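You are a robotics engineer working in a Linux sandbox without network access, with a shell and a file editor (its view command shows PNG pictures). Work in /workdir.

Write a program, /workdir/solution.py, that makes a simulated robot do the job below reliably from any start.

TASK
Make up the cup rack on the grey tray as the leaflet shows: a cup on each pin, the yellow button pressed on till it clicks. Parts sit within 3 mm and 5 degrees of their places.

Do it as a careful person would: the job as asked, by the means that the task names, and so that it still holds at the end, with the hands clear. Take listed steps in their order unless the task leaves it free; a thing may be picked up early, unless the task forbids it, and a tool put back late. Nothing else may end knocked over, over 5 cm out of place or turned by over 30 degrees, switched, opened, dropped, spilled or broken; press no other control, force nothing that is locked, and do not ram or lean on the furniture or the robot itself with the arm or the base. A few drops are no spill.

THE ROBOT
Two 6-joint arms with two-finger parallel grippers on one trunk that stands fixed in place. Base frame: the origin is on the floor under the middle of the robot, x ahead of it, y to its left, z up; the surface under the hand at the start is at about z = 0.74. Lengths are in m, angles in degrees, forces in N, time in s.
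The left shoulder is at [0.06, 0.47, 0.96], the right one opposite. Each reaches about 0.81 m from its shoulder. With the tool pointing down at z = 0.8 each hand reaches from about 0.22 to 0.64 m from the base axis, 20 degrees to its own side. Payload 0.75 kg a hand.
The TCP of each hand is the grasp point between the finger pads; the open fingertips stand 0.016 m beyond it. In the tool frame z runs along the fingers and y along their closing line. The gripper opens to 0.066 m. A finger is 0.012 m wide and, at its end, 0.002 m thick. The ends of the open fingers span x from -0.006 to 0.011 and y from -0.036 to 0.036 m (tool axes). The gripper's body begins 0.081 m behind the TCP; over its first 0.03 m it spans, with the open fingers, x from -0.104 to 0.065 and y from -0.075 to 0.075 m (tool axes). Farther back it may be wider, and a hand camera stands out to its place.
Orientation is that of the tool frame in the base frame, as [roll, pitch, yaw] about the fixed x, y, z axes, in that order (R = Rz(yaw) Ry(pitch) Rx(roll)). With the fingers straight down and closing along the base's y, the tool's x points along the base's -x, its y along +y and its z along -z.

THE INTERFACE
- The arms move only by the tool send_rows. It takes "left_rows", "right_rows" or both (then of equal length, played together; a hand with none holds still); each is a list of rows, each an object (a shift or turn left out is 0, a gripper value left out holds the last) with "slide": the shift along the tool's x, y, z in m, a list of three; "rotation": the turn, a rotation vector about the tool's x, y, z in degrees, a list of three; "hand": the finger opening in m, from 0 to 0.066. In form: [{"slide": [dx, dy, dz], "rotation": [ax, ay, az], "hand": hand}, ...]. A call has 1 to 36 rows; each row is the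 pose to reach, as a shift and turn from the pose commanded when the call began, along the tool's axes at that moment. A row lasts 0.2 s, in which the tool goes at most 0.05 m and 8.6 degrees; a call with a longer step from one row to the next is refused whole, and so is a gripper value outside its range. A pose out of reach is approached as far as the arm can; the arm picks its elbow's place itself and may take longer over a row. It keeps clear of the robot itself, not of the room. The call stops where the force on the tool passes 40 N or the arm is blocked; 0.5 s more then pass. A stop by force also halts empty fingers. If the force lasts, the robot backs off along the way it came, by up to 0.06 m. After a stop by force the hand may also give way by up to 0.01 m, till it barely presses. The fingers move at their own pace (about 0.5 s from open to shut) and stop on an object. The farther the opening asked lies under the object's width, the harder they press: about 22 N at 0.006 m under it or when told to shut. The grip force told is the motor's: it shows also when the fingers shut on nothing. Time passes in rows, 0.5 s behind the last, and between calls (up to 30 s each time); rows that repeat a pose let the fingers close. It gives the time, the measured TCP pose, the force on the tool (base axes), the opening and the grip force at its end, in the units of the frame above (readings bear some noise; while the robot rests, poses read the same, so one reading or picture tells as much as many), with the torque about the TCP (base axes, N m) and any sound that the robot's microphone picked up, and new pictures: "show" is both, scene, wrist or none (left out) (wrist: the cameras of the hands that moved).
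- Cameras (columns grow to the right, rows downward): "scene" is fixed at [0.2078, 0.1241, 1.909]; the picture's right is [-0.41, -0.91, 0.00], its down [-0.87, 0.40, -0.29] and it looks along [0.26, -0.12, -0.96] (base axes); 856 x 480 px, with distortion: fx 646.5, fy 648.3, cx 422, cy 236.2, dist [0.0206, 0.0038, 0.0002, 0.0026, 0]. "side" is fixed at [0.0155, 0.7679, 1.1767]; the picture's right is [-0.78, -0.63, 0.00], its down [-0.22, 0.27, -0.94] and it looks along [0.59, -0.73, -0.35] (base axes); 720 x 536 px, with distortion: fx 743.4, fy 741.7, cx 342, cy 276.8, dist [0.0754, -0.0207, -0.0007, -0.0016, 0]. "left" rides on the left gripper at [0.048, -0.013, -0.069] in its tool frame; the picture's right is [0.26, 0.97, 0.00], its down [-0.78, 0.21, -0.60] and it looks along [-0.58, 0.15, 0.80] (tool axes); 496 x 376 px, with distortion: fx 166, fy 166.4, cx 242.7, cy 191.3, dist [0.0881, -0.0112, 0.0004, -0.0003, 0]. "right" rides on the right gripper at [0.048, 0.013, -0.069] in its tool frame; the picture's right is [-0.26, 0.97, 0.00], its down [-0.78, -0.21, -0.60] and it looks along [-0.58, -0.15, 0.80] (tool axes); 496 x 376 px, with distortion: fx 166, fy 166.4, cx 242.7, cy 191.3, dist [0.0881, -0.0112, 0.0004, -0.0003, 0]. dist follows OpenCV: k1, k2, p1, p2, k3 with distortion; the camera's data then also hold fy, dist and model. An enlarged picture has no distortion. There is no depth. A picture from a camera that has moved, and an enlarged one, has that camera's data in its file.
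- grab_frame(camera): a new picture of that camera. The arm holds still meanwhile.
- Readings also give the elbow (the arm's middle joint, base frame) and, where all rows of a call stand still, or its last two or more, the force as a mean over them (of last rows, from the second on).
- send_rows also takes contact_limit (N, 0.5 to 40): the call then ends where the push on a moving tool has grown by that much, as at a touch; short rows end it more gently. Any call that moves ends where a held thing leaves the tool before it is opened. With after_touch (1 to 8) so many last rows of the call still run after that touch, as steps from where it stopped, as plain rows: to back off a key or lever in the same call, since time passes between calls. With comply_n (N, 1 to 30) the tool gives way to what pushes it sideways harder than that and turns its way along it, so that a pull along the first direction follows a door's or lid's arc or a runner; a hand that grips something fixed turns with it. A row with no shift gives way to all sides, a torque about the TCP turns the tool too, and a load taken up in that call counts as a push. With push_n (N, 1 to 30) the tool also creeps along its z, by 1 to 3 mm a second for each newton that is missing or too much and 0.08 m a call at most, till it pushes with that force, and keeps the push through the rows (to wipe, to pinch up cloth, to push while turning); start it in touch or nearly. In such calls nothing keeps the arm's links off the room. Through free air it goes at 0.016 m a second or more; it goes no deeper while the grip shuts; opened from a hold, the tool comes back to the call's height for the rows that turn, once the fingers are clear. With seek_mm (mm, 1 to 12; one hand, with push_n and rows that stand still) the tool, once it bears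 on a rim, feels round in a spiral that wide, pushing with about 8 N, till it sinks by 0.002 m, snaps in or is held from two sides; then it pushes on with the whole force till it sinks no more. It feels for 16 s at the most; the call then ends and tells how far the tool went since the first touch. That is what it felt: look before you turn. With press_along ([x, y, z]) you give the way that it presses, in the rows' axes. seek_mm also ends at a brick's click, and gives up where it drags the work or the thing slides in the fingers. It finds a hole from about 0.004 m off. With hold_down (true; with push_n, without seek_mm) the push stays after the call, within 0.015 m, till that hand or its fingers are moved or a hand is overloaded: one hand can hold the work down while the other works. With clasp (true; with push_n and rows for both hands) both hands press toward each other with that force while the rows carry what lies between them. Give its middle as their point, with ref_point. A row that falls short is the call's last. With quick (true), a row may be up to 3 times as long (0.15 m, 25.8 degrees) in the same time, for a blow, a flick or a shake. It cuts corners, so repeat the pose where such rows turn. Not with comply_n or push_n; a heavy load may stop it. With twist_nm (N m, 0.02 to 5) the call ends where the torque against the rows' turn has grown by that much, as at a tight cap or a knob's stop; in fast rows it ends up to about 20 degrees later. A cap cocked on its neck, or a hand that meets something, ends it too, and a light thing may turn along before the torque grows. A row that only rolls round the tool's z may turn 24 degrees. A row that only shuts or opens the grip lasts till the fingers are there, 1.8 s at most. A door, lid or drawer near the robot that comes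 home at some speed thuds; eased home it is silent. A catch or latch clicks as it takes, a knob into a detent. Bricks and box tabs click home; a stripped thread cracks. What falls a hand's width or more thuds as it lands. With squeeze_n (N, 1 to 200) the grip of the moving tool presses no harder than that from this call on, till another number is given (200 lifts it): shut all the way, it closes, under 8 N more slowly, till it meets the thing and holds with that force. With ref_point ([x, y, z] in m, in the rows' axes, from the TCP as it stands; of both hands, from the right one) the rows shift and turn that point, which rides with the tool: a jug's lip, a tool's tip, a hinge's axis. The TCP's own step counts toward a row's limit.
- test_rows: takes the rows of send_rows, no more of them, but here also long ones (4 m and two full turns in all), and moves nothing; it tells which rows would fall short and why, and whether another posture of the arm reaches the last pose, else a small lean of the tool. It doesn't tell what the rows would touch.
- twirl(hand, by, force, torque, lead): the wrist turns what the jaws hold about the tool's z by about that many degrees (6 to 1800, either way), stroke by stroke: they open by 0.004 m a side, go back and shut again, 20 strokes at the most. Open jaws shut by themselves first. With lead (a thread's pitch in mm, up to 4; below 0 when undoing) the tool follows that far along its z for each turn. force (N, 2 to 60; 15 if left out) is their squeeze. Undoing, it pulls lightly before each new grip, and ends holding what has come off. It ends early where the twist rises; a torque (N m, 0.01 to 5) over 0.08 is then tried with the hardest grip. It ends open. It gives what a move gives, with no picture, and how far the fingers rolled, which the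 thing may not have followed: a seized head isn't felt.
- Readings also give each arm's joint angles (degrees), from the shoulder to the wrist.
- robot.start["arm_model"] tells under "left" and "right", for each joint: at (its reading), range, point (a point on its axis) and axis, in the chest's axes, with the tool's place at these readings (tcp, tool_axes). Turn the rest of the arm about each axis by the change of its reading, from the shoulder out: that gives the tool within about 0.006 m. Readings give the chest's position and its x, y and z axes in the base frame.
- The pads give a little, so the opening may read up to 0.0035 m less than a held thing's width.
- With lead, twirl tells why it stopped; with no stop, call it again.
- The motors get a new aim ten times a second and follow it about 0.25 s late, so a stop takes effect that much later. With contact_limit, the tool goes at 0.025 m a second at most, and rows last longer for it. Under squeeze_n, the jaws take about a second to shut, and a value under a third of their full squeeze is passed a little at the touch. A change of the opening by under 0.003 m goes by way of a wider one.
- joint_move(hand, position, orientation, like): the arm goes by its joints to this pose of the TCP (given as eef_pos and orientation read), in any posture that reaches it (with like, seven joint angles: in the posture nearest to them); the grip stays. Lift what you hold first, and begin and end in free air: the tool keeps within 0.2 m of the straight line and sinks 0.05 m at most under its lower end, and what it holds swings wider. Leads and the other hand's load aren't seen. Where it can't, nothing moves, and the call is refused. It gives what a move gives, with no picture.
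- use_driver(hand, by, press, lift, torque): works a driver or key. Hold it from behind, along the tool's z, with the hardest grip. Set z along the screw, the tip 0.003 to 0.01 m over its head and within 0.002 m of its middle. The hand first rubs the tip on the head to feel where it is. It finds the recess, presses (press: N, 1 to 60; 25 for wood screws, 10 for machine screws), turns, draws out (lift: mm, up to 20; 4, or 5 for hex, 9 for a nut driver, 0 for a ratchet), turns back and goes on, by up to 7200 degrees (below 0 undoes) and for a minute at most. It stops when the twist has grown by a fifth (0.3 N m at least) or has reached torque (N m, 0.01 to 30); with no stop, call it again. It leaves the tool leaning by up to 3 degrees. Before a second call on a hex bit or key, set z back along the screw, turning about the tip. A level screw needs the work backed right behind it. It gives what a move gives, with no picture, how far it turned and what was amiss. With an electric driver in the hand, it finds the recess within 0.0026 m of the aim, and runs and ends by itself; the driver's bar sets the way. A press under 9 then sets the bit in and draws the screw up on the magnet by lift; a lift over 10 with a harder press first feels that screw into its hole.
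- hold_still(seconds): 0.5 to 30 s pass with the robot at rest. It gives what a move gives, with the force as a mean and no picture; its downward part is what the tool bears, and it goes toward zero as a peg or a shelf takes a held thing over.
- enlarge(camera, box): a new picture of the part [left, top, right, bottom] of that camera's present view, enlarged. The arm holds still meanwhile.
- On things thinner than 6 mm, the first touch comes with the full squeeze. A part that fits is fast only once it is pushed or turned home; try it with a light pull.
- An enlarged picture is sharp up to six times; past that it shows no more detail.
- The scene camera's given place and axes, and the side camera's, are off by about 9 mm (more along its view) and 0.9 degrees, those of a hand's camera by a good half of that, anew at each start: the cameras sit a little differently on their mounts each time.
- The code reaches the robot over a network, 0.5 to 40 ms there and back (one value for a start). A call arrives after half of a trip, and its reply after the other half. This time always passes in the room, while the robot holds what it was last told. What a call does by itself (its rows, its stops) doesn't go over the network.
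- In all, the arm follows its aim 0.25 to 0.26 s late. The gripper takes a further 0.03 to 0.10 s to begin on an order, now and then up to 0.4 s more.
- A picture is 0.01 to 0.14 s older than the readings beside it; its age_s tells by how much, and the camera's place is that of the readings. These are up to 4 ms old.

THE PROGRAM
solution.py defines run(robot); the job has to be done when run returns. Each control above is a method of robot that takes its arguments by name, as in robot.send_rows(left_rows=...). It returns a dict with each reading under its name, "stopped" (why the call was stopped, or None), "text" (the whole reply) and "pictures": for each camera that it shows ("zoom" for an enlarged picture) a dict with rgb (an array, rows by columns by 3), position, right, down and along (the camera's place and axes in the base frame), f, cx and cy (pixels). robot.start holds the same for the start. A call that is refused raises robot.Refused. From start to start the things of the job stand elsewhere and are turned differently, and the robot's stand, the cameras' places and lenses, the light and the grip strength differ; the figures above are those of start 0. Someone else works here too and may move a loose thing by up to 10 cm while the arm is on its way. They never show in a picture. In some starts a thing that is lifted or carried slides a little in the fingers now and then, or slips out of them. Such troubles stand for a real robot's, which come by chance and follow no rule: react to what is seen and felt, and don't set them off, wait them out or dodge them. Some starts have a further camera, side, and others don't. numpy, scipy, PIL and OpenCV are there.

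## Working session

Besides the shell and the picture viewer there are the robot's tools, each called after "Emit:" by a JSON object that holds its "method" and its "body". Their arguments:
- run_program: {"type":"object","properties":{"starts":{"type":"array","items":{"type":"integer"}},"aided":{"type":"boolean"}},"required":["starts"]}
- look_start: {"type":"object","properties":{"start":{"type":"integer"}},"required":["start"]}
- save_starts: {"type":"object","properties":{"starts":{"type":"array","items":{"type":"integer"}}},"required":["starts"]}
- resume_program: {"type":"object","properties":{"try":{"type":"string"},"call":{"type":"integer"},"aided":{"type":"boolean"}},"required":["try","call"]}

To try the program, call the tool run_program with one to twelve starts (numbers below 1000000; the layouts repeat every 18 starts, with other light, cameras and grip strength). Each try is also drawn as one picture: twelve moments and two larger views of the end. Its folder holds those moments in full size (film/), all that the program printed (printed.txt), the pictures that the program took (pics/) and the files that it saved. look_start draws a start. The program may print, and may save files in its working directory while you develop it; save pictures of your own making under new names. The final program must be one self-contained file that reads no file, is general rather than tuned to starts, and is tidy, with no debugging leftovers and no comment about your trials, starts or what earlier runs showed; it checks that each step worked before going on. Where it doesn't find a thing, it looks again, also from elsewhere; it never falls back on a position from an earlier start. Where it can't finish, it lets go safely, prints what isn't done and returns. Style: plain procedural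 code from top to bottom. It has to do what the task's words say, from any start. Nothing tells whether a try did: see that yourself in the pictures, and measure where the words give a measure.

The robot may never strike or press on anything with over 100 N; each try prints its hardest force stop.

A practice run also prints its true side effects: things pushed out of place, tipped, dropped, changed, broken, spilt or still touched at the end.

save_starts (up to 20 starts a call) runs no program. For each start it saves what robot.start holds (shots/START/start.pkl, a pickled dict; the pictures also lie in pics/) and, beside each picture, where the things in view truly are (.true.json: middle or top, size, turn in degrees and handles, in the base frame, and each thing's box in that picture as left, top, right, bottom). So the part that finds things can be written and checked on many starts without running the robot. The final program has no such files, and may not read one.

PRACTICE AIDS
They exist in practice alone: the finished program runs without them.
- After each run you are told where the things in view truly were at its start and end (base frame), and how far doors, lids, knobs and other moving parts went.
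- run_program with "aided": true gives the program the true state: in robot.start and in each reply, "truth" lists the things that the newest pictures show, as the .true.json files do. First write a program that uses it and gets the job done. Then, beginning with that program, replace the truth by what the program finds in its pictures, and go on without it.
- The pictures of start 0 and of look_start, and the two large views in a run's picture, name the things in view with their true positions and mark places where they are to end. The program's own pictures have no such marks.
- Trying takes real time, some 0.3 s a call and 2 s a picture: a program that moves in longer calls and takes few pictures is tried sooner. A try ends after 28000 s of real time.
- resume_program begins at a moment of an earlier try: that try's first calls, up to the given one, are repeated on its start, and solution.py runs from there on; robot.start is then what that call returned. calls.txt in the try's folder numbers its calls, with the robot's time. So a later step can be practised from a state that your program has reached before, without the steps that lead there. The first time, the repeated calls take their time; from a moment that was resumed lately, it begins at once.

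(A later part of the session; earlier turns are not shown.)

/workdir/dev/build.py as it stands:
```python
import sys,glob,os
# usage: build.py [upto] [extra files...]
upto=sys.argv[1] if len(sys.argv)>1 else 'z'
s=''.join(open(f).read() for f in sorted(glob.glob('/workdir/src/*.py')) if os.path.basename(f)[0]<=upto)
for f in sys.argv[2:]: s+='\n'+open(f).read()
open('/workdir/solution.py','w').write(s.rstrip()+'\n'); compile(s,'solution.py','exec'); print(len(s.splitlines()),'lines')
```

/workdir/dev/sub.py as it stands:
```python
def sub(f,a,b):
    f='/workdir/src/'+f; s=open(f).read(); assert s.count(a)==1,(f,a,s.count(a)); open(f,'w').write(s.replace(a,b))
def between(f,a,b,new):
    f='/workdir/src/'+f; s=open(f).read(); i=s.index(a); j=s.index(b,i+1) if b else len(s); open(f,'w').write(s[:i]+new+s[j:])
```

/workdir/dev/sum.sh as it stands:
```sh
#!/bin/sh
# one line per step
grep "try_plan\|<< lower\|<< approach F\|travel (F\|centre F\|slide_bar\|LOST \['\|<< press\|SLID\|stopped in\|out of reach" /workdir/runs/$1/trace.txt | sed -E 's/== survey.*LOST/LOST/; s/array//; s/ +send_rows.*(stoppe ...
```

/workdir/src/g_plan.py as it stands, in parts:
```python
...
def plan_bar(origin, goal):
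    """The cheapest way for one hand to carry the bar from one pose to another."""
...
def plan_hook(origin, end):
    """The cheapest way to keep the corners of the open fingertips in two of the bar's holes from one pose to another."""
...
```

View /workdir/runs/039_start119/film.png

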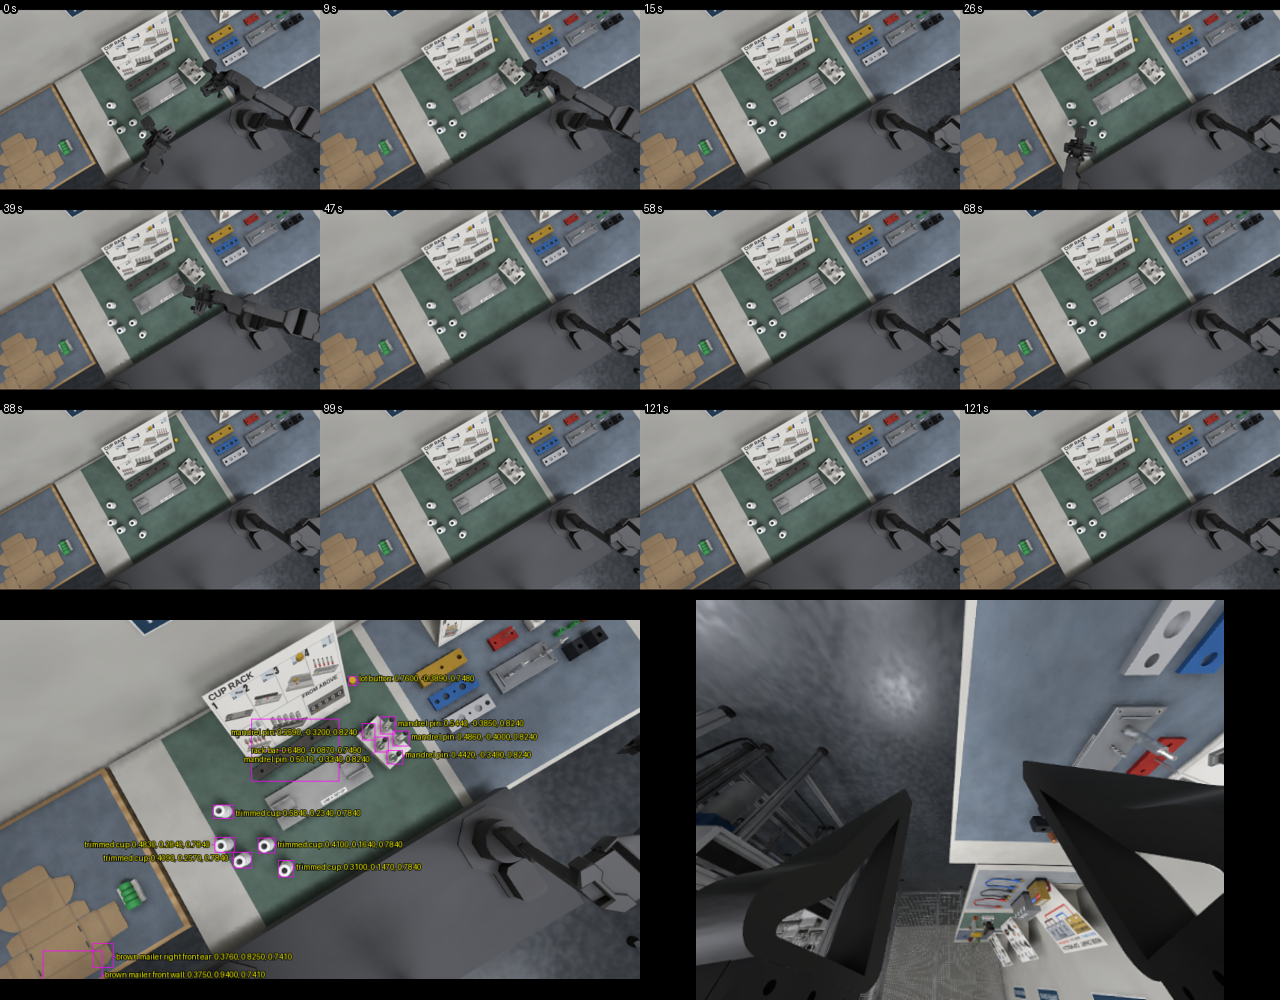

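```bash
cd /workdir/dev && python3 - <<'EOF'
from sub import *
between('g_plan.py','''    for k in np.argsort(rough)[:25]:''','''    return best

''' if 0 else None,'''    for k in np.argsort(rough)[:150]:
        cost = toll[k] + plan_bar(ends[k], goal)["cost"] if rough[k] < best["cost"] else np.inf
        if cost < best["cost"]:
            plan = plan_hook(origin, ends[k])
            cost += max(plan["cost"] - 5, 0) / 2
            if cost < best["cost"]:
                best = dict(plan, cost=cost, end=ends[k])
    return best


''')
EOF
tail -22 ../src/g_plan.py; timeout 550 python3 t27.py > t27.out 2>&1; cat t27.out
```

```text
    """Where to slide the bar, and how, so that it can be taken to its goal for less than the limit."""
    origin = where("bar")
    x, y, yaw = (values.ravel() for values in np.meshgrid(np.arange(-0.12, 0.05, 0.008), np.arange(-0.15, 0.16, 0.025),
                                                         np.arange(-16, 17, 4)))
    steps = np.c_[x, y, np.zeros((len(x), 3)), np.radians(yaw)]
    ways = origin @ twist(np.linspace(0.25, 1, 4)[:, None, None] * steps)
    outline = SKINS["bar"][(np.abs(SKINS["bar"][:, 2] - 0.012) < 0.004)][::2]
    room = gap(carry(ways, outline), ["bar"])
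    free = (room.min(0) > min(gap(carry(origin, outline)[None], ["bar"])[0] - MM, 9 * MM)) & (room[-1] > 11 * MM)
    ends, toll = ways[-1, free], (8 * np.hypot(x, y) + np.abs(yaw) / 16 + 3 * np.exp(-room[-1] / 0.008))[free]
    rough = toll + np.min([rough_bar_costs(hand, ends, goal).min(-1) for hand in HANDS], 0)
    best = {"cost": limit}
    for k in np.argsort(rough)[:150]:
        cost = toll[k] + plan_bar(ends[k], goal)["cost"] if rough[k] < best["cost"] else np.inf
        if cost < best["cost"]:
            plan = plan_hook(origin, ends[k])
            cost += max(plan["cost"] - 5, 0) / 2
            if cost < best["cost"]:
                best = dict(plan, cost=cost, end=ends[k])
    return best


0 5s  direct 28.2 slide 11.7 hook 3.0 room 19 left d [ 0. 50. 16.] direct 10.0 no slide
1 0s  direct 3.7
2 12s  direct 8.9 slide 2.8 hook 1.5 room 22 left d [-32. 100.   0.] direct 1.9
3 12s  direct inf slide 8.5 hook 3.6 room 20 right d [-48. -25.  -4.] direct 7.6 no slide
4 0s  direct 2.6
5 16s  direct inf slide 10.7 hook 4.9 room 11 left d [-24. 100.  -0.] direct 9.4 no slide
6 3s  direct inf slide 27.6 hook 3.1 room 21 right d [-24.  -0.   4.] direct 26.7 no slide
7 4s  direct 16.6 slide 7.1 hook 2.3 room 22 right d [  0. -50.  -0.] direct 6.2 no slide
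8 11s  direct 9.3 slide 6.9 hook 3.4 room 14 left d [-64. 150.   0.] direct 5.6
9 16s  direct inf slide 11.3 hook 5.0 room 14 left d [-24.  75.  12.] direct 9.8 no slide
10 16s  direct 11.9 slide 3.6 hook 1.7 room 26 right d [ -8. -75.  -0.] direct 2.8
11 12s  direct inf slide 8.2 hook 7.4 room 9 right d [-40. -75.   0.] direct 5.9
12 11s  direct 15.0 slide 7.1 hook 1.4 room 23 left d [-64.  50.   4.] direct 6.1 no slide
13 5s  direct inf slide 7.9 hook 2.5 room 21 right d [-32. -25. -16.] direct 5.9
14 11s  direct 8.9 slide 2.7 hook 1.1 room 28 left d [-32. 150.   0.] direct 1.4
15 7s  direct inf slide 4.3 hook 2.4 room 24 right d [ -16. -125.   -0.] direct 3.3
16 5s  direct 21.6 slide 4.4 hook 2.6 room 19 right d [  -8. -125.    0.] direct 3.1
17 6s  direct inf slide 11.0 hook 3.2 room 19 left d [-48.  25.  -4.] direct 10.1 no slide
```

```bash
cd /workdir && python3 dev/build.py z dev/harness.py
```

```text
2040 lines
```

Emit:
{"method": "run_program", "body": {"starts": [209,210,211,212,213,214,215,216,217,218]}}

```text
start 209: the program ran to its end; ended at 976 s after 721 calls; force stops 0; side effects: none; picture: runs/040_start209/film.png
truly, at the start (base frame, m): rack bar middle [0.648, -0.087, 0.749], turned -87.0 degrees; mandrel pin middle [0.443, -0.348, 0.824], turned -76.0 degrees; trimmed cup middle [0.41, 0.164, 0.784], turned 54.0 degrees; mandrel pin middle [0.501, -0.334, 0.824], turned -76.0 degrees; trimmed cup middle [0.31, 0.147, 0.784], turned -103.0 degrees; mandrel pin middle [0.559, -0.319, 0.824], turned -76.0 degrees; trimmed cup middle [0.483, 0.284, 0.784], turned -164.0 degrees; mandrel pin middle [0.486, -0.399, 0.824], turned -76.0 degrees; trimmed cup middle [0.408, 0.257, 0.784], turned 8.0 degrees; mandrel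 pin middle [0.544, -0.385, 0.824], turned -76.0 degrees; trimmed cup middle [0.584, 0.234, 0.784], turned 45.0 degrees; lot button middle [0.76, -0.389, 0.748], turned -20.0 degrees; core plate middle [0.443, -0.68, 0.749], turned -90.0 degrees; grey set-up tray middle [0.488, -0.09, 0.761], turned -90.0 degrees; mould base middle [0.488, -0.93, 0.805], turned -90.0 degrees; stripper plate middle [0.538, -0.68, 0.745], turned -90.0 degrees
truly, at the end (base frame, m): rack bar middle [0.488, -0.091, 0.769], turned -90.0 degrees; mandrel pin middle [0.487, -0.231, 0.832], turned -66.0 degrees; trimmed cup middle [0.488, -0.09, 0.863], turned -39.0 degrees; mandrel pin middle [0.487, -0.091, 0.832], turned -84.0 degrees; trimmed cup middle [0.486, -0.232, 0.863], turned -142.0 degrees; mandrel pin middle [0.488, -0.02, 0.832], turned -35.0 degrees; trimmed cup middle [0.489, -0.021, 0.863], turned 106.0 degrees; mandrel pin middle [0.487, -0.161, 0.832], turned -68.0 degrees; trimmed cup middle [0.486, 0.05, 0.863], turned -36.0 degrees; mandrel pin middle [0.488, 0.05, 0.832], turned -30.0 degrees; trimmed cup middle [0.489, -0.16, 0.863], turned 33.0 degrees; lot button middle [0.442, 0.015, 0.766], turned -8.0 degrees
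truly, parts that move: brown mailer right front ear turns from 90 (shut) to 0 (open) degrees: -0 at the start, -0 to -0 on the way, -0 at the end; brown mailer front wall turns from 90 (shut) to 0 (open) degrees: 0 at the start, 0 to 0 on the way, 0 at the end; brown mailer right inner wall turns from 90 (shut) to 0 (open) degrees: 0 at the start, 0 to 0 on the way, 0 at the end; brown mailer right outer wall turns from 90 (shut) to 0 (open) degrees: -0 at the start, -0 to -0 on the way, -0 at the end

start 210: the program ran to its end; ended at 886 s after 649 calls; force stops 0; side effects: none; picture: runs/040_start210/film.png
truly, at the start (base frame, m): rack bar middle [0.657, 0.232, 0.749], turned 86.0 degrees; mandrel pin middle [0.433, -0.223, 0.824], turned -97.0 degrees; trimmed cup middle [0.308, 0.3, 0.784], turned -116.0 degrees; mandrel pin middle [0.492, -0.23, 0.824], turned -97.0 degrees; trimmed cup middle [0.283, 0.083, 0.784], turned -147.0 degrees; mandrel pin middle [0.552, -0.237, 0.824], turned -97.0 degrees; trimmed cup middle [0.457, 0.271, 0.784], turned 179.0 degrees; mandrel pin middle [0.456, -0.286, 0.824], turned -97.0 degrees; trimmed cup middle [0.322, 0.413, 0.784], turned -29.0 degrees; mandrel pin middle [0.515, -0.293, 0.824], turned -97.0 degrees; trimmed cup middle [0.379, 0.119, 0.784], turned 78.0 degrees; lot button middle [0.464, -0.38, 0.748], turned -75.0 degrees; grey set-up tray middle [0.488, 0.01, 0.761], turned -90.0 degrees; core plate middle [0.443, -0.58, 0.749], turned -90.0 degrees; mould base middle [0.488, -0.83, 0.805], turned -90.0 degrees; stripper plate middle [0.538, -0.58, 0.745], turned -90.0 degrees
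truly, at the end (base frame, m): rack bar middle [0.487, 0.011, 0.769], turned 90.0 degrees; mandrel pin middle [0.487, -0.129, 0.832], turned -92.0 degrees; trimmed cup middle [0.487, 0.012, 0.863], turned 154.0 degrees; mandrel pin middle [0.487, -0.059, 0.832], turned -58.0 degrees; trimmed cup middle [0.485, -0.129, 0.863], turned -177.0 degrees; mandrel pin middle [0.487, 0.011, 0.832], turned -61.0 degrees; trimmed cup middle [0.487, 0.08, 0.863], turned 169.0 degrees; mandrel pin middle [0.487, 0.151, 0.832], turned -70.0 degrees; trimmed cup middle [0.486, -0.058, 0.863], turned 5.0 degrees; mandrel pin middle [0.487, 0.081, 0.832], turned -90.0 degrees; trimmed cup middle [0.486, 0.152, 0.863], turned 91.0 degrees; lot button middle [0.442, 0.115, 0.766], turned -30.0 degrees; brown mailer right front ear middle [0.376, 0.925, 0.741], turned to -0.0 degrees (shut 90.0, open 0.0)
truly, parts that move: brown mailer right front ear turns from 90 (shut) to 0 (open) degrees: -0 at the start, -0 to -0 on the way, -0 at the end; brown mailer right inner wall turns from 90 (shut) to 0 (open) degrees: 0 at the start, 0 to 0 on the way, 0 at the end; brown mailer right wall top turns from 90 (shut) to 0 (open) degrees: 0 at the start, 0 to 0 on the way, 0 at the end

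start 211: the program ran to its end; ended at 828 s after 603 calls; force stops 0; side effects: none; picture: runs/040_start211/film.png
truly, at the start (base frame, m): rack bar middle [0.645, -0.12, 0.749], turned -86.0 degrees; mandrel pin middle [0.48, -0.373, 0.824], turned -79.0 degrees; trimmed cup middle [0.471, 0.214, 0.784], turned -114.0 degrees; mandrel pin middle [0.539, -0.361, 0.824], turned -79.0 degrees; trimmed cup middle [0.378, 0.204, 0.784], turned 110.0 degrees; mandrel pin middle [0.598, -0.35, 0.824], turned -79.0 degrees; trimmed cup middle [0.347, 0.312, 0.784], turned -120.0 degrees; mandrel pin middle [0.521, -0.426, 0.824], turned -79.0 degrees; trimmed cup middle [0.562, 0.139, 0.784], turned 15.0 degrees; mandrel pin middle [0.58, -0.414, 0.824], turned -79.0 degrees; trimmed cup middle [0.624, 0.217, 0.784], turned -101.0 degrees; lot button middle [0.389, -0.313, 0.748], turned 42.0 degrees; grey set-up tray middle [0.488, -0.09, 0.761], turned -90.0 degrees; pin block middle [0.545, -0.39, 0.755], turned -79.0 degrees
truly, at the end (base frame, m): rack bar middle [0.488, -0.09, 0.769], turned -90.0 degrees; mandrel pin middle [0.487, -0.23, 0.832], turned -68.0 degrees; trimmed cup middle [0.486, 0.051, 0.863], turned -127.0 degrees; mandrel pin middle [0.487, -0.089, 0.832], turned -38.0 degrees; trimmed cup middle [0.486, -0.088, 0.863], turned 15.0 degrees; mandrel pin middle [0.488, -0.02, 0.832], turned -34.0 degrees; trimmed cup middle [0.487, -0.02, 0.863], turned 135.0 degrees; mandrel pin middle [0.487, -0.16, 0.832], turned -81.0 degrees; trimmed cup middle [0.486, -0.229, 0.863], turned -40.0 degrees; mandrel pin middle [0.488, 0.05, 0.832], turned -31.0 degrees; trimmed cup middle [0.486, -0.16, 0.863], turned -115.0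 degrees; lot button middle [0.442, 0.015, 0.766], turned 107.0 degrees; brown mailer right front ear middle [0.376, 0.825, 0.741], turned to -0.0 degrees (shut 90.0, open 0.0); core plate middle [0.443, -0.68, 0.749], turned -90.0 degrees; brown mailer front wall middle [0.375, 0.94, 0.741], turned to 0.0 degrees (shut 90.0, open 0.0)
truly, parts that move: brown mailer right front ear turns from 90 (shut) to 0 (open) degrees: -0 at the start, -0 to -0 on the way, -0 at the end; brown mailer front wall turns from 90 (shut) to 0 (open) degrees: 0 at the start, 0 to 0 on the way, 0 at the end; brown mailer right inner wall turns from 90 (shut) to 0 (open) degrees: 0 at the start, 0 to 0 on the way, 0 at the end

start 212: the program ran to its end; ended at 914 s after 676 calls; force stops 0; side effects: none; picture: runs/040_start212/film.png
truly, at the start (base frame, m): rack bar middle [0.638, 0.184, 0.749], turned -88.0 degrees; mandrel pin middle [0.443, -0.229, 0.824], turned -64.0 degrees; trimmed cup middle [0.28, 0.25, 0.784], turned -146.0 degrees; mandrel pin middle [0.497, -0.203, 0.824], turned -64.0 degrees; trimmed cup middle [0.358, 0.402, 0.784], turned 67.0 degrees; mandrel pin middle [0.55, -0.176, 0.824], turned -64.0 degrees; trimmed cup middle [0.373, 0.296, 0.784], turned -47.0 degrees; mandrel pin middle [0.496, -0.27, 0.824], turned -64.0 degrees; trimmed cup middle [0.505, 0.534, 0.784], turned 101.0 degrees; mandrel pin middle [0.55, -0.243, 0.824], turned -64.0 degrees; trimmed cup middle [0.723, 0.355, 0.784], turned 9.0 degrees; lot button middle [0.624, -0.017, 0.748], turned 83.0 degrees; mould base middle [0.488, -0.73, 0.805], turned -90.0 degrees; grey set-up tray middle [0.488, 0.11, 0.761], turned -90.0 degrees; riser block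 middle [0.448, -0.905, 0.762], turned -90.0 degrees; core plate middle [0.443, -0.48, 0.749], turned -90.0 degrees
truly, at the end (base frame, m): rack bar middle [0.487, 0.111, 0.769], turned -90.0 degrees; mandrel pin middle [0.487, 0.251, 0.832], turned -30.0 degrees; trimmed cup middle [0.485, 0.11, 0.863], turned -161.0 degrees; mandrel pin middle [0.487, -0.029, 0.832], turned -49.0 degrees; trimmed cup middle [0.486, 0.181, 0.863], turned 15.0 degrees; mandrel pin middle [0.487, 0.041, 0.832], turned -76.0 degrees; trimmed cup middle [0.486, 0.041, 0.863], turned -63.0 degrees; mandrel pin middle [0.487, 0.181, 0.832], turned -4.0 degrees; trimmed cup middle [0.485, 0.251, 0.863], turned 67.0 degrees; mandrel pin middle [0.487, 0.111, 0.832], turned -76.0 degrees; trimmed cup middle [0.487, -0.029, 0.863], turned -51.0 degrees; lot button middle [0.442, 0.215, 0.766], turned -143.0 degrees
truly, parts that move: brown mailer right inner wall turns from 90 (shut) to 0 (open) degrees: 0 at the start, 0 to 0 on the way, 0 at the end

start 213: the program ran to its end; ended at 802 s after 597 calls; force stops 0; side effects: none; picture: runs/040_start213/film.png
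truly, at the start (base frame, m): rack bar middle [0.631, -0.083, 0.749], turned -92.0 degrees; mandrel pin middle [0.43, -0.366, 0.824], turned -120.0 degrees; trimmed cup middle [0.499, 0.386, 0.784], turned -47.0 degrees; mandrel pin middle [0.482, -0.396, 0.824], turned -120.0 degrees; trimmed cup middle [0.522, 0.22, 0.784], turned -130.0 degrees; mandrel pin middle [0.534, -0.426, 0.824], turned -120.0 degrees; trimmed cup middle [0.398, 0.271, 0.784], turned -52.0 degrees; mandrel pin middle [0.426, -0.433, 0.824], turned -120.0 degrees; trimmed cup middle [0.337, -0.007, 0.784], turned 97.0 degrees; mandrel pin middle [0.478, -0.463, 0.824], turned -120.0 degrees; trimmed cup middle [0.643, 0.143, 0.784], turned -123.0 degrees; lot button middle [0.309, -0.208, 0.748], turned -170.0 degrees; grey set-up tray middle [0.488, -0.09, 0.761], turned -90.0 degrees; pin block middle [0.467, -0.422, 0.755], turned -120.0 degrees
truly, at the end (base frame, m): rack bar middle [0.487, -0.09, 0.769], turned -90.0 degrees; mandrel pin middle [0.487, -0.16, 0.832], turned -66.0 degrees; trimmed cup middle [0.486, -0.02, 0.863], turned -52.0 degrees; mandrel pin middle [0.487, -0.02, 0.832], turned -58.0 degrees; trimmed cup middle [0.486, -0.162, 0.863], turned -138.0 degrees; mandrel pin middle [0.487, 0.05, 0.832], turned -127.0 degrees; trimmed cup middle [0.488, 0.05, 0.863], turned -44.0 degrees; mandrel pin middle [0.487, -0.23, 0.832], turned -95.0 degrees; trimmed cup middle [0.486, -0.231, 0.863], turned 66.0 degrees; mandrel pin middle [0.487, -0.09, 0.832], turned -112.0 degrees; trimmed cup middle [0.486, -0.091, 0.863], turned -160.0 degrees; lot button middle [0.442, 0.015, 0.766], turned 165.0 degrees; brown mailer right front ear middle [0.376, 0.825, 0.741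], turned to -0.0 degrees (shut 90.0, open 0.0); brown mailer front wall middle [0.375, 0.94, 0.741], turned to 0.0 degrees (shut 90.0, open 0.0); core plate middle [0.443, -0.68, 0.749], turned -90.0 degrees
truly, parts that move: brown mailer right front ear turns from 90 (shut) to 0 (open) degrees: -0 at the start, -0 to -0 on the way, -0 at the end; brown mailer front wall turns from 90 (shut) to 0 (open) degrees: 0 at the start, 0 to 0 on the way, 0 at the end; brown mailer right inner wall turns from 90 (shut) to 0 (open) degrees: 0 at the start, 0 to 0 on the way, 0 at the end; brown mailer right wall top turns from 90 (shut) to 0 (open) degrees: 0 at the start, 0 to 0 on the way, 0 at the end

start 214: the program ran to its end; ended at 790 s after 606 calls; force stops 0; side effects: none; picture: runs/040_start214/film.png
truly, at the start (base frame, m): rack bar middle [0.614, -0.084, 0.749], turned -88.0 degrees; mandrel pin middle [0.534, -0.401, 0.824], turned -109.0 degrees; trimmed cup middle [0.284, -0.108, 0.784], turned -140.0 degrees; mandrel pin middle [0.591, -0.421, 0.824], turned -109.0 degrees; trimmed cup middle [0.354, 0.232, 0.784], turned -32.0 degrees; mandrel pin middle [0.647, -0.441, 0.824], turned -109.0 degrees; trimmed cup middle [0.582, 0.267, 0.784], turned 75.0 degrees; mandrel pin middle [0.543, -0.468, 0.824], turned -109.0 degrees; trimmed cup middle [0.497, 0.121, 0.784], turned 116.0 degrees; mandrel pin middle [0.599, -0.488, 0.824], turned -109.0 degrees; trimmed cup middle [0.373, 0.001, 0.784], turned 131.0 degrees; lot button middle [0.361, -0.268, 0.748], turned -135.0 degrees; grey set-up tray middle [0.488, -0.14, 0.761], turned -90.0 degrees; core plate middle [0.443, -0.73, 0.749], turned -90.0 degrees;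 stripper plate middle [0.538, -0.73, 0.745], turned -90.0 degrees; mould base middle [0.488, -0.98, 0.805], turned -90.0 degrees
truly, at the end (base frame, m): rack bar middle [0.488, -0.141, 0.769], turned -90.0 degrees; mandrel pin middle [0.488, -0.281, 0.832], turned -95.0 degrees; trimmed cup middle [0.489, -0.211, 0.863], turned -121.0 degrees; mandrel pin middle [0.488, -0.141, 0.832], turned -111.0 degrees; trimmed cup middle [0.487, 0.0, 0.863], turned -120.0 degrees; mandrel pin middle [0.488, -0.001, 0.832], turned -53.0 degrees; trimmed cup middle [0.486, -0.141, 0.863], turned 64.0 degrees; mandrel pin middle [0.488, -0.211, 0.832], turned -87.0 degrees; trimmed cup middle [0.488, -0.07, 0.863], turned 68.0 degrees; mandrel pin middle [0.488, -0.071, 0.832], turned -44.0 degrees; trimmed cup middle [0.489, -0.28, 0.863], turned 101.0 degrees; lot button middle [0.442, -0.035, 0.766], turned -151.0 degrees; brown mailer right front ear middle [0.376, 0.775, 0.741], turned to -0.0 degrees (shut 90.0, open 0.0); brown mailer front wall middle [0.375, 0.89, 0.741], turned to 0.0 degrees (shut 90.0, open 0.0)
truly, parts that move: brown mailer right front ear turns from 90 (shut) to 0 (open) degrees: -0 at the start, -0 to -0 on the way, -0 at the end; brown mailer front wall turns from 90 (shut) to 0 (open) degrees: 0 at the start, 0 to 0 on the way, 0 at the end; brown mailer right inner wall turns from 90 (shut) to 0 (open) degrees: 0 at the start, 0 to 0 on the way, 0 at the end; brown mailer right wall top turns from 90 (shut) to 0 (open) degrees: 0 at the start, 0 to 0 on the way, 0 at the end

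start 215: the program ran to its end; ended at 895 s after 663 calls; force stops 0; side effects: none; picture: runs/040_start215/film.png
truly, at the start (base frame, m): rack bar middle [0.695, 0.19, 0.749], turned -85.0 degrees; mandrel pin middle [0.469, -0.093, 0.824], turned -87.0 degrees; trimmed cup middle [0.639, 0.517, 0.784], turned 20.0 degrees; mandrel pin middle [0.529, -0.09, 0.824], turned -87.0 degrees; trimmed cup middle [0.521, 0.525, 0.784], turned 48.0 degrees; mandrel pin middle [0.589, -0.088, 0.824], turned -87.0 degrees; trimmed cup middle [0.373, 0.131, 0.784], turned 52.0 degrees; mandrel pin middle [0.502, -0.152, 0.824], turned -87.0 degrees; trimmed cup middle [0.278, 0.284, 0.784], turned -21.0 degrees; mandrel pin middle [0.562, -0.149, 0.824], turned -87.0 degrees; trimmed cup middle [0.641, 0.427, 0.784], turned -13.0 degrees; lot button middle [0.523, -0.278, 0.748], turned 7.0 degrees; riser block middle [0.498, -0.855, 0.762], turned -90.0 degrees; mould base middle [0.538, -0.68, 0.805], turned -90.0 degrees; grey set-up tray middle [0.538, 0.16, 0.761], turned -90.0 degrees; bush block middle [0.658, -0.8, 0.754], turned -90.0 degrees
truly, at the end (base frame, m): rack bar middle [0.537, 0.16, 0.769], turned -90.0 degrees; mandrel pin middle [0.537, 0.3, 0.832], turned -40.0 degrees; trimmed cup middle [0.536, 0.161, 0.863], turned -64.0 degrees; mandrel pin middle [0.537, 0.23, 0.832], turned -3.0 degrees; trimmed cup middle [0.536, 0.301, 0.863], turned 20.0 degrees; mandrel pin middle [0.537, 0.02, 0.832], turned -78.0 degrees; trimmed cup middle [0.537, 0.231, 0.863], turned 13.0 degrees; mandrel pin middle [0.537, 0.16, 0.832], turned -24.0 degrees; trimmed cup middle [0.536, 0.019, 0.863], turned 47.0 degrees; mandrel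 pin middle [0.537, 0.09, 0.832], turned -39.0 degrees; trimmed cup middle [0.536, 0.091, 0.863], turned -69.0 degrees; lot button middle [0.492, 0.265, 0.766], turned 97.0 degrees

start 216: the program ran to its end; ended at 161 s after 88 calls; force stops 0; side effects: none; picture: runs/040_start216/film.png
truly, at the start (base frame, m): rack bar middle [0.618, 0.09, 0.749], turned -88.0 degrees; mandrel pin middle [0.433, -0.244, 0.824], turned -79.0 degrees; trimmed cup middle [0.619, 0.333, 0.784], turned -4.0 degrees; mandrel pin middle [0.492, -0.233, 0.824], turned -79.0 degrees; trimmed cup middle [0.392, 0.236, 0.784], turned -3.0 degrees; mandrel pin middle [0.551, -0.222, 0.824], turned -79.0 degrees; trimmed cup middle [0.505, 0.319, 0.784], turned 114.0 degrees; mandrel pin middle [0.473, -0.297, 0.824], turned -79.0 degrees; trimmed cup middle [0.401, 0.347, 0.784], turned 14.0 degrees; mandrel pin middle [0.532, -0.286, 0.824], turned -79.0 degrees; trimmed cup middle [0.569, 0.407, 0.784], turned 164.0 degrees; lot button middle [0.629, -0.202, 0.748], turned -2.0 degrees; pin block middle [0.497, -0.262, 0.755], turned -79.0 degrees; grey set-up tray middle [0.488, 0.01, 0.761], turned -90.0 degrees
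truly, at the end (base frame, m): rack bar middle [0.487, 0.011, 0.769], turned -90.0 degrees; mandrel pin middle [0.433, -0.244, 0.824], turned -79.0 degrees; trimmed cup middle [0.619, 0.333, 0.784], turned -4.0 degrees; mandrel pin middle [0.492, -0.233, 0.824], turned -79.0 degrees; trimmed cup middle [0.392, 0.236, 0.784], turned -3.0 degrees; mandrel pin middle [0.551, -0.222, 0.824], turned -79.0 degrees; trimmed cup middle [0.505, 0.319, 0.784], turned 114.0 degrees; mandrel pin middle [0.473, -0.297, 0.824], turned -79.0 degrees; trimmed cup middle [0.401, 0.347, 0.784], turned 14.0 degrees; mandrel pin middle [0.532, -0.286, 0.824], turned -79.0 degrees; trimmed cup middle [0.569, 0.407, 0.784], turned 164.0 degrees; lot button middle [0.629, -0.202, 0.748], turned -2.0 degrees
truly, parts that move: brown mailer right front ear turns from 90 (shut) to 0 (open) degrees: -0 at the start, -0 to -0 on the way, -0 at the end
Not done: 1 x button not in place.
Not done: 5 x pin not in place.
Not done: 5 x cup not in place.

start 217: the program ran to its end; ended at 718 s after 535 calls; force stops 0; side effects: none; picture: runs/040_start217/film.png
truly, at the start (base frame, m): rack bar middle [0.628, -0.213, 0.749], turned -96.0 degrees; mandrel pin middle [0.4, -0.465, 0.824], turned -64.0 degrees; trimmed cup middle [0.573, 0.107, 0.784], turned 28.0 degrees; mandrel pin middle [0.453, -0.438, 0.824], turned -64.0 degrees; trimmed cup middle [0.299, -0.189, 0.784], turned 160.0 degrees; mandrel pin middle [0.507, -0.411, 0.824], turned -64.0 degrees; trimmed cup middle [0.289, 0.182, 0.784], turned -46.0 degrees; mandrel pin middle [0.453, -0.505, 0.824], turned -64.0 degrees; trimmed cup middle [0.463, 0.203, 0.784], turned -133.0 degrees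; mandrel pin middle [0.507, -0.478, 0.824], turned -64.0 degrees; trimmed cup middle [0.656, 0.112, 0.784], turned -98.0 degrees; lot button middle [0.332, -0.333, 0.748], turned 128.0 degrees; grey set-up tray middle [0.488, -0.14, 0.761], turned -90.0 degrees; pin block middle [0.467, -0.465, 0.755], turned -64.0 degrees; core plate middle [0.443, -0.73, 0.749], turned -90.0 degrees
truly, at the end (base frame, m): rack bar middle [0.488, -0.141, 0.769], turned -90.0 degrees; mandrel pin middle [0.488, -0.281, 0.832], turned -33.0 degrees; trimmed cup middle [0.487, -0.07, 0.863], turned 21.0 degrees; mandrel pin middle [0.487, -0.211, 0.832], turned -56.0 degrees; trimmed cup middle [0.488, -0.281, 0.863], turned 111.0 degrees; mandrel pin middle [0.487, -0.001, 0.832], turned -11.0 degrees; trimmed cup middle [0.487, -0.211, 0.863], turned -44.0 degrees; mandrel pin middle [0.487, -0.141, 0.832], turned -51.0 degrees; trimmed cup middle [0.487, -0.14, 0.863], turned -141.0 degrees; mandrel pin middle [0.487, -0.071, 0.832], turned 1.0 degrees; trimmed cup middle [0.486, 0.0, 0.863], turned -115.0 degrees; lot button middle [0.442, -0.035, 0.766], turned 119.0 degrees; brown mailer right front ear middle [0.376, 0.775, 0.741], turned to -0.0 degrees (shut 90.0, open 0.0); brown mailer front wall middle [0.375, 0.89, 0.741], turned to 0.0 degrees (shut 90.0, open 0.0); core plate middle [0.443, -0.73, 0.749], turned -90.0 degrees
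truly, parts that move: brown mailer right front ear turns from 90 (shut) to 0 (open) degrees: -0 at the start, -0 to -0 on the way, -0 at the end; brown mailer front wall turns from 90 (shut) to 0 (open) degrees: 0 at the start, 0 to 0 on the way, 0 at the end; brown mailer right inner wall turns from 90 (shut) to 0 (open) degrees: 0 at the start, 0 to 0 on the way, 0 at the end; brown mailer right wall top turns from 90 (shut) to 0 (open) degrees: 0 at the start, 0 to 0 on the way, 0 at the end

start 218: the program ran to its end; ended at 721 s after 539 calls; force stops 0; side effects: none; picture: runs/040_start218/film.png
truly, at the start (base frame, m): rack bar middle [0.64, 0.188, 0.749], turned -94.0 degrees; mandrel pin middle [0.426, -0.057, 0.824], turned -94.0 degrees; trimmed cup middle [0.356, 0.218, 0.784], turned 173.0 degrees; mandrel pin middle [0.486, -0.061, 0.824], turned -94.0 degrees; trimmed cup middle [0.532, 0.438, 0.784], turned -11.0 degrees; mandrel pin middle [0.546, -0.066, 0.824], turned -94.0 degrees; trimmed cup middle [0.282, 0.27, 0.784], turned 5.0 degrees; mandrel pin middle [0.451, -0.119, 0.824], turned -94.0 degrees; trimmed cup middle [0.667, 0.513, 0.784], turned 77.0 degrees; mandrel pin middle [0.511, -0.123, 0.824], turned -94.0 degrees; trimmed cup middle [0.643, 0.647, 0.784], turned 84.0 degrees; lot button middle [0.391, 0.149, 0.748], turned -71.0 degrees; mould base middle [0.488, -0.63, 0.805], turned -90.0 degrees; grey set-up tray middle [0.488, 0.21, 0.761], turned -90.0 degrees; riser block middle [0.448, -0.805, 0.762], turned -90.0 degrees; ejector plate middle [0.613, -0.63, 0.775], turned -90.0 degrees
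truly, at the end (base frame, m): rack bar middle [0.488, 0.21, 0.769], turned -90.0 degrees; mandrel pin middle [0.488, 0.351, 0.832], turned -48.0 degrees; trimmed cup middle [0.489, 0.209, 0.863], turned 136.0 degrees; mandrel pin middle [0.488, 0.28, 0.832], turned -43.0 degrees; trimmed cup middle [0.487, 0.071, 0.863], turned -25.0 degrees; mandrel pin middle [0.488, 0.141, 0.832], turned -39.0 degrees; trimmed cup middle [0.486, 0.141, 0.863], turned -22.0 degrees; mandrel pin middle [0.489, 0.21, 0.832], turned -36.0 degrees; trimmed cup middle [0.488, 0.279, 0.863], turned -11.0 degrees; mandrel pin middle [0.488, 0.071, 0.832], turned -99.0 degrees; trimmed cup middle [0.489, 0.351, 0.863], turned 51.0 degrees; lot button middle [0.442, 0.315, 0.766], turned -42.0 degrees; riser block middle [0.448, -0.805, 0.762], turned -90.0 degrees
truly, parts that move: brown mailer right inner wall turns from 90 (shut) to 0 (open) degrees: 0 at the start, 0 to 0 on the way, 0 at the end
```

```bash
cd /workdir && cp -r src dev/src_040 && for s in 216 209 210 211 212; do echo "--- $s"; sh dev/sum.sh 040_start$s 230 | sed -E 's/lower \(True, \(\[[^]]*\]\)\)/L/g; s/seat //' ; done
```

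```text
--- 216

[6 c16 slide_bar 9.5 left bar h10 | slide_bar (True, ([-11.2, -12.5, -0. , -0. , -0. , -2.9])) | 
[10 c35 8.5 left bar h10 l35 tray [ 0. 0. 20.] | L | (True, 'bar') | 
[21 c67 inf | (False, None) | 
[22 c70 inf | (False, None) | 
[23 c73 inf | (False, None) | 
[24 c76 inf | (False, None) | 
[25 c79 inf | (False, None) | 
[26 c82 inf | (False, None) | 
[27 c85 inf | (False, None) | 

--- 209

[6 c16 slide_bar 10.4 right bar h10 | slide_bar (True, ([29.9, 21.6, -0. , 0. , 0. , 3. ])) | 
[10 c35 slide_bar 8.0 right bar h10 | slide_bar (True, ([-3.2, 14.7, 0. , -0. , -0. , -0.8])) | 
[14 c54 6.4 right bar h10 l20 tray [ 0. 0. 20.] | SLID bar True [-0.4 0.7 -2.7 -0.2 0.7] | L | (True, 'bar') | 
[25 c86 9.1 right button h10 l41 tray [-46.2 105. 18. ] | L | press (True, ['snap']) | (True, 'button') | 
[36 c129 0.1 right pin 3 h88 l20 bar [ 0. -140. 1.] | L | (True, 'pin 3') | 
[53 c184 0.5 right pin 5 h88 l20 bar [ 0. -70. 1.] | L | (True, 'pin 5') | 
[68 c233 0.5 right pin 2 h88 l20 bar [0. 0. 1.] | L | (True, 'pin 2') | 
[85 c279 0.9 right pin 4 h88 l27 bar [ 0. 140. 1.] | L | SLID pin 4 True [ 1.3 1.7 3. 0.5 -0.2] | SLID pin 4 True [ 0.5 0.1 7.7 -0.1 -0.4] | (True, 'pin 4') | 
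[106 c353 0.5 right pin 1 h88 l20 bar [ 0. 70. 1.] | L | (True, 'pin 1') | 
[137 c458 0.8 right cup 3 h56 l27 pin 3 [ 0. 0. 58.] | L | (True, 'cup 3') | 
[150 c507 5.7 left cup 2 h56 l20 None [350. 0. 740.] | L | (True, 'cup 2') | 
[161 c541 0.6 right cup 2 h56 l20 pin 5 [ 0. 0. 58.] | L | (True, 'cup 2') | 
[174 c586 5.9 left cup 4 h76 l44 pin 2 [ 0. 0. 58.] | L | (True, 'cup 4') | 
[187 c627 0.5 left cup 5 h56 l20 pin 4 [ 0. 0. 58.] | L | (True, 'cup 5') | 
[200 c669 2.4 left cup 1 h76 l33 pin 1 [ 0. 0. 58.] | L | (True, 'cup 1') | 

--- 210

[6 c16 slide_bar 6.2 left bar h10 | slide_bar (True, ([-2.5, -6.3, 0. , 0. , -0. , -0.5])) | 
[10 c35 5.3 left bar h10 l28 tray [ 0. 0. 20.] | SLID bar True [-0.2 0.3 -6.1 0.7 0.9] | L | (True, 'bar') | 
[25 c76 8.7 right button h10 l20 None [350. -40. 740.] | L | (True, 'button') | 
[36 c109 2.1 left button h10 l12 tray [-46.2 105. 18. ] | SLID button False [ 0. 0. -0. -0. -0.] | L | press (True, ['snap']) | (True, 'button') | 
[48 c148 5.4 right pin 5 h88 l20 bar [0. 0. 1.] | L | (True, 'pin 5') | 
[61 c191 0.1 left pin 5 h88 l20 bar [ 0. 140. 1.] | SLID pin 5 True [ 1.7 -3. -26. -1.1 -1.2] | L | (True, 'pin 5') | 
[80 c254 0.1 right pin 3 h88 l20 bar [ 0. -140. 1.] | L | (True, 'pin 3') | 
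[95 c304 1.5 right pin 4 h88 l33 bar [ 0. 70. 1.] | L | (True, 'pin 4') | 
[110 c350 0.5 right pin 2 h88 l20 bar [ 0. -70. 1.] | SLID pin 2 True [-0.6 -0.7 -2.7 -1. 0.6] | L | SLID pin 2 True [ 1.8 2.1 2.7 1. -1. ] | (True, 'pin 2') | 
[125 c394 0.5 right pin 1 h88 l20 bar [0. 0. 1.] | L | (True, 'pin 1') | 
[140 c436 0.3 left cup 3 h56 l20 pin 5 [ 0. 0. 58.] | L | (True, 'cup 3') | 
[153 c479 0.2 right cup 1 h56 l20 pin 3 [ 0. 0. 58.] | L | (True, 'cup 1') | 
[166 c519 0.8 left cup 4 h56 l12 pin 4 [ 0. 0. 58.] | SLID cup 4 True [ 2.7 10.3 -32. 6.5 -4.2] | L | (True, 'cup 4') | 
[181 c570 2.9 left cup 5 h56 l33 pin 2 [ 0. 0. 58.] | L | (True, 'cup 5') | 
[195 c610 1.8 left cup 2 h56 l20 pin 1 [ 0. 0. 58.] | L | (True, 'cup 2') | 

--- 211

[6 c17 slide_bar 7.1 right bar h10 | slide_bar (True, ([-1.2, 19.5, 0. , 0. , -0. , -2.9])) | 
[10 c36 5.6 right bar h10 l20 tray [ 0. 0. 20.] | L | (True, 'bar') | 
[21 c68 2.9 right button h10 l20 tray [-46.2 105. 18. ] | L | press (True, ['snap']) | (True, 'button') | 
[32 c102 0.2 right pin 3 h88 l20 bar [ 0. -140. 1.] | L | (True, 'pin 3') | 
[47 c150 0.5 right pin 5 h88 l20 bar [ 0. -70. 1.] | L | (True, 'pin 5') | 
[60 c186 0.5 right pin 2 h88 l20 bar [0. 0. 1.] | L | (True, 'pin 2') | 
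[77 c238 0.6 right pin 4 h88 l27 bar [ 0. 140. 1.] | L | (True, 'pin 4') | 
[94 c302 0.4 right pin 1 h88 l20 bar [ 0. 70. 1.] | L | (True, 'pin 1') | 
[107 c339 5.3 left cup 3 h56 l20 None [350. 40. 740.] | L | (True, 'cup 3') | 
[118 c376 0.1 right cup 3 h56 l20 pin 3 [ 0. 0. 58.] | L | (True, 'cup 3') | 
[131 c413 5.7 left cup 1 h56 l20 None [350. 40. 740.] | L | (True, 'cup 1') | 
[142 c446 0.6 right cup 1 h56 l20 pin 5 [ 0. 0. 58.] | L | (True, 'cup 1') | 
[155 c486 4.9 left cup 5 h76 l41 pin 2 [ 0. 0. 58.] | L | (True, 'cup 5') | 
[168 c525 0.2 left cup 2 h56 l20 pin 4 [ 0. 0. 58.] | L | (True, 'cup 2') | 
[181 c564 2.3 left cup 4 h76 l27 pin 1 [ 0. 0. 58.] | L | (True, 'cup 4') | 

--- 212

[6 c16 slide_bar 2.7 left bar h10 | slide_bar (True, ([ -5.6, -13.1, 0. , 0. , -0. , -0.8])) | 
[10 c33 1.6 left bar h10 l20 tray [ 0. 0. 20.] | L | (True, 'bar') | 
[21 c64 17.6 right button h10 l44 None [350. 0. 740.] | L | (True, 'button') | 
[32 c99 1.6 left button h10 l20 tray [-46.2 105. 18. ] | L | press (True, ['snap']) | (True, 'button') | 
[43 c135 5.6 right pin 3 h88 l20 bar [ 0. -140. 1.] | L | (True, 'pin 3') | 
[58 c185 0.4 left pin 3 h88 l27 bar [ 0. 140. 1.] | L | (True, 'pin 3') | 
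[73 c237 5.9 right pin 5 h88 l20 bar [ 0. -140. 1.] | L | SLID pin 5 True [-2.3 -2.1 4.2 -2.2 2.3] | (True, 'pin 5') | 
[92 c296 0.8 left pin 5 h88 l27 bar [ 0. 70. 1.] | L | (True, 'pin 5') | 
[107 c336 4.4 right pin 4 h88 l41 bar [0. 0. 1.] | L | (True, 'pin 4') | 
[120 c374 0.1 right pin 2 h88 l20 bar [ 0. -140. 1.] | L | (True, 'pin 2') | 
[135 c422 1.4 right pin 1 h88 l33 bar [ 0. -70. 1.] | L | (True, 'pin 1') | 
[160 c469 0.2 left cup 1 h56 l20 pin 3 [ 0. 0. 58.] | L | (True, 'cup 1') | 
[173 c512 0.9 left cup 3 h56 l12 pin 5 [ 0. 0. 58.] | L | (True, 'cup 3') | 
[186 c555 0.9 left cup 4 h56 l12 pin 4 [ 0. 0. 58.] | SLID cup 4 True [ -1.2 2.2 -15. 1.1 -0.4] | L | (True, 'cup 4') | 
[200 c595 1.3 left cup 2 h56 l33 pin 2 [ 0. 0. 58.] | L | (True, 'cup 2') | 
[213 c634 1.2 left cup 5 h56 l20 pin 1 [ 0. 0. 58.] | L | (True, 'cup 5') | 
```

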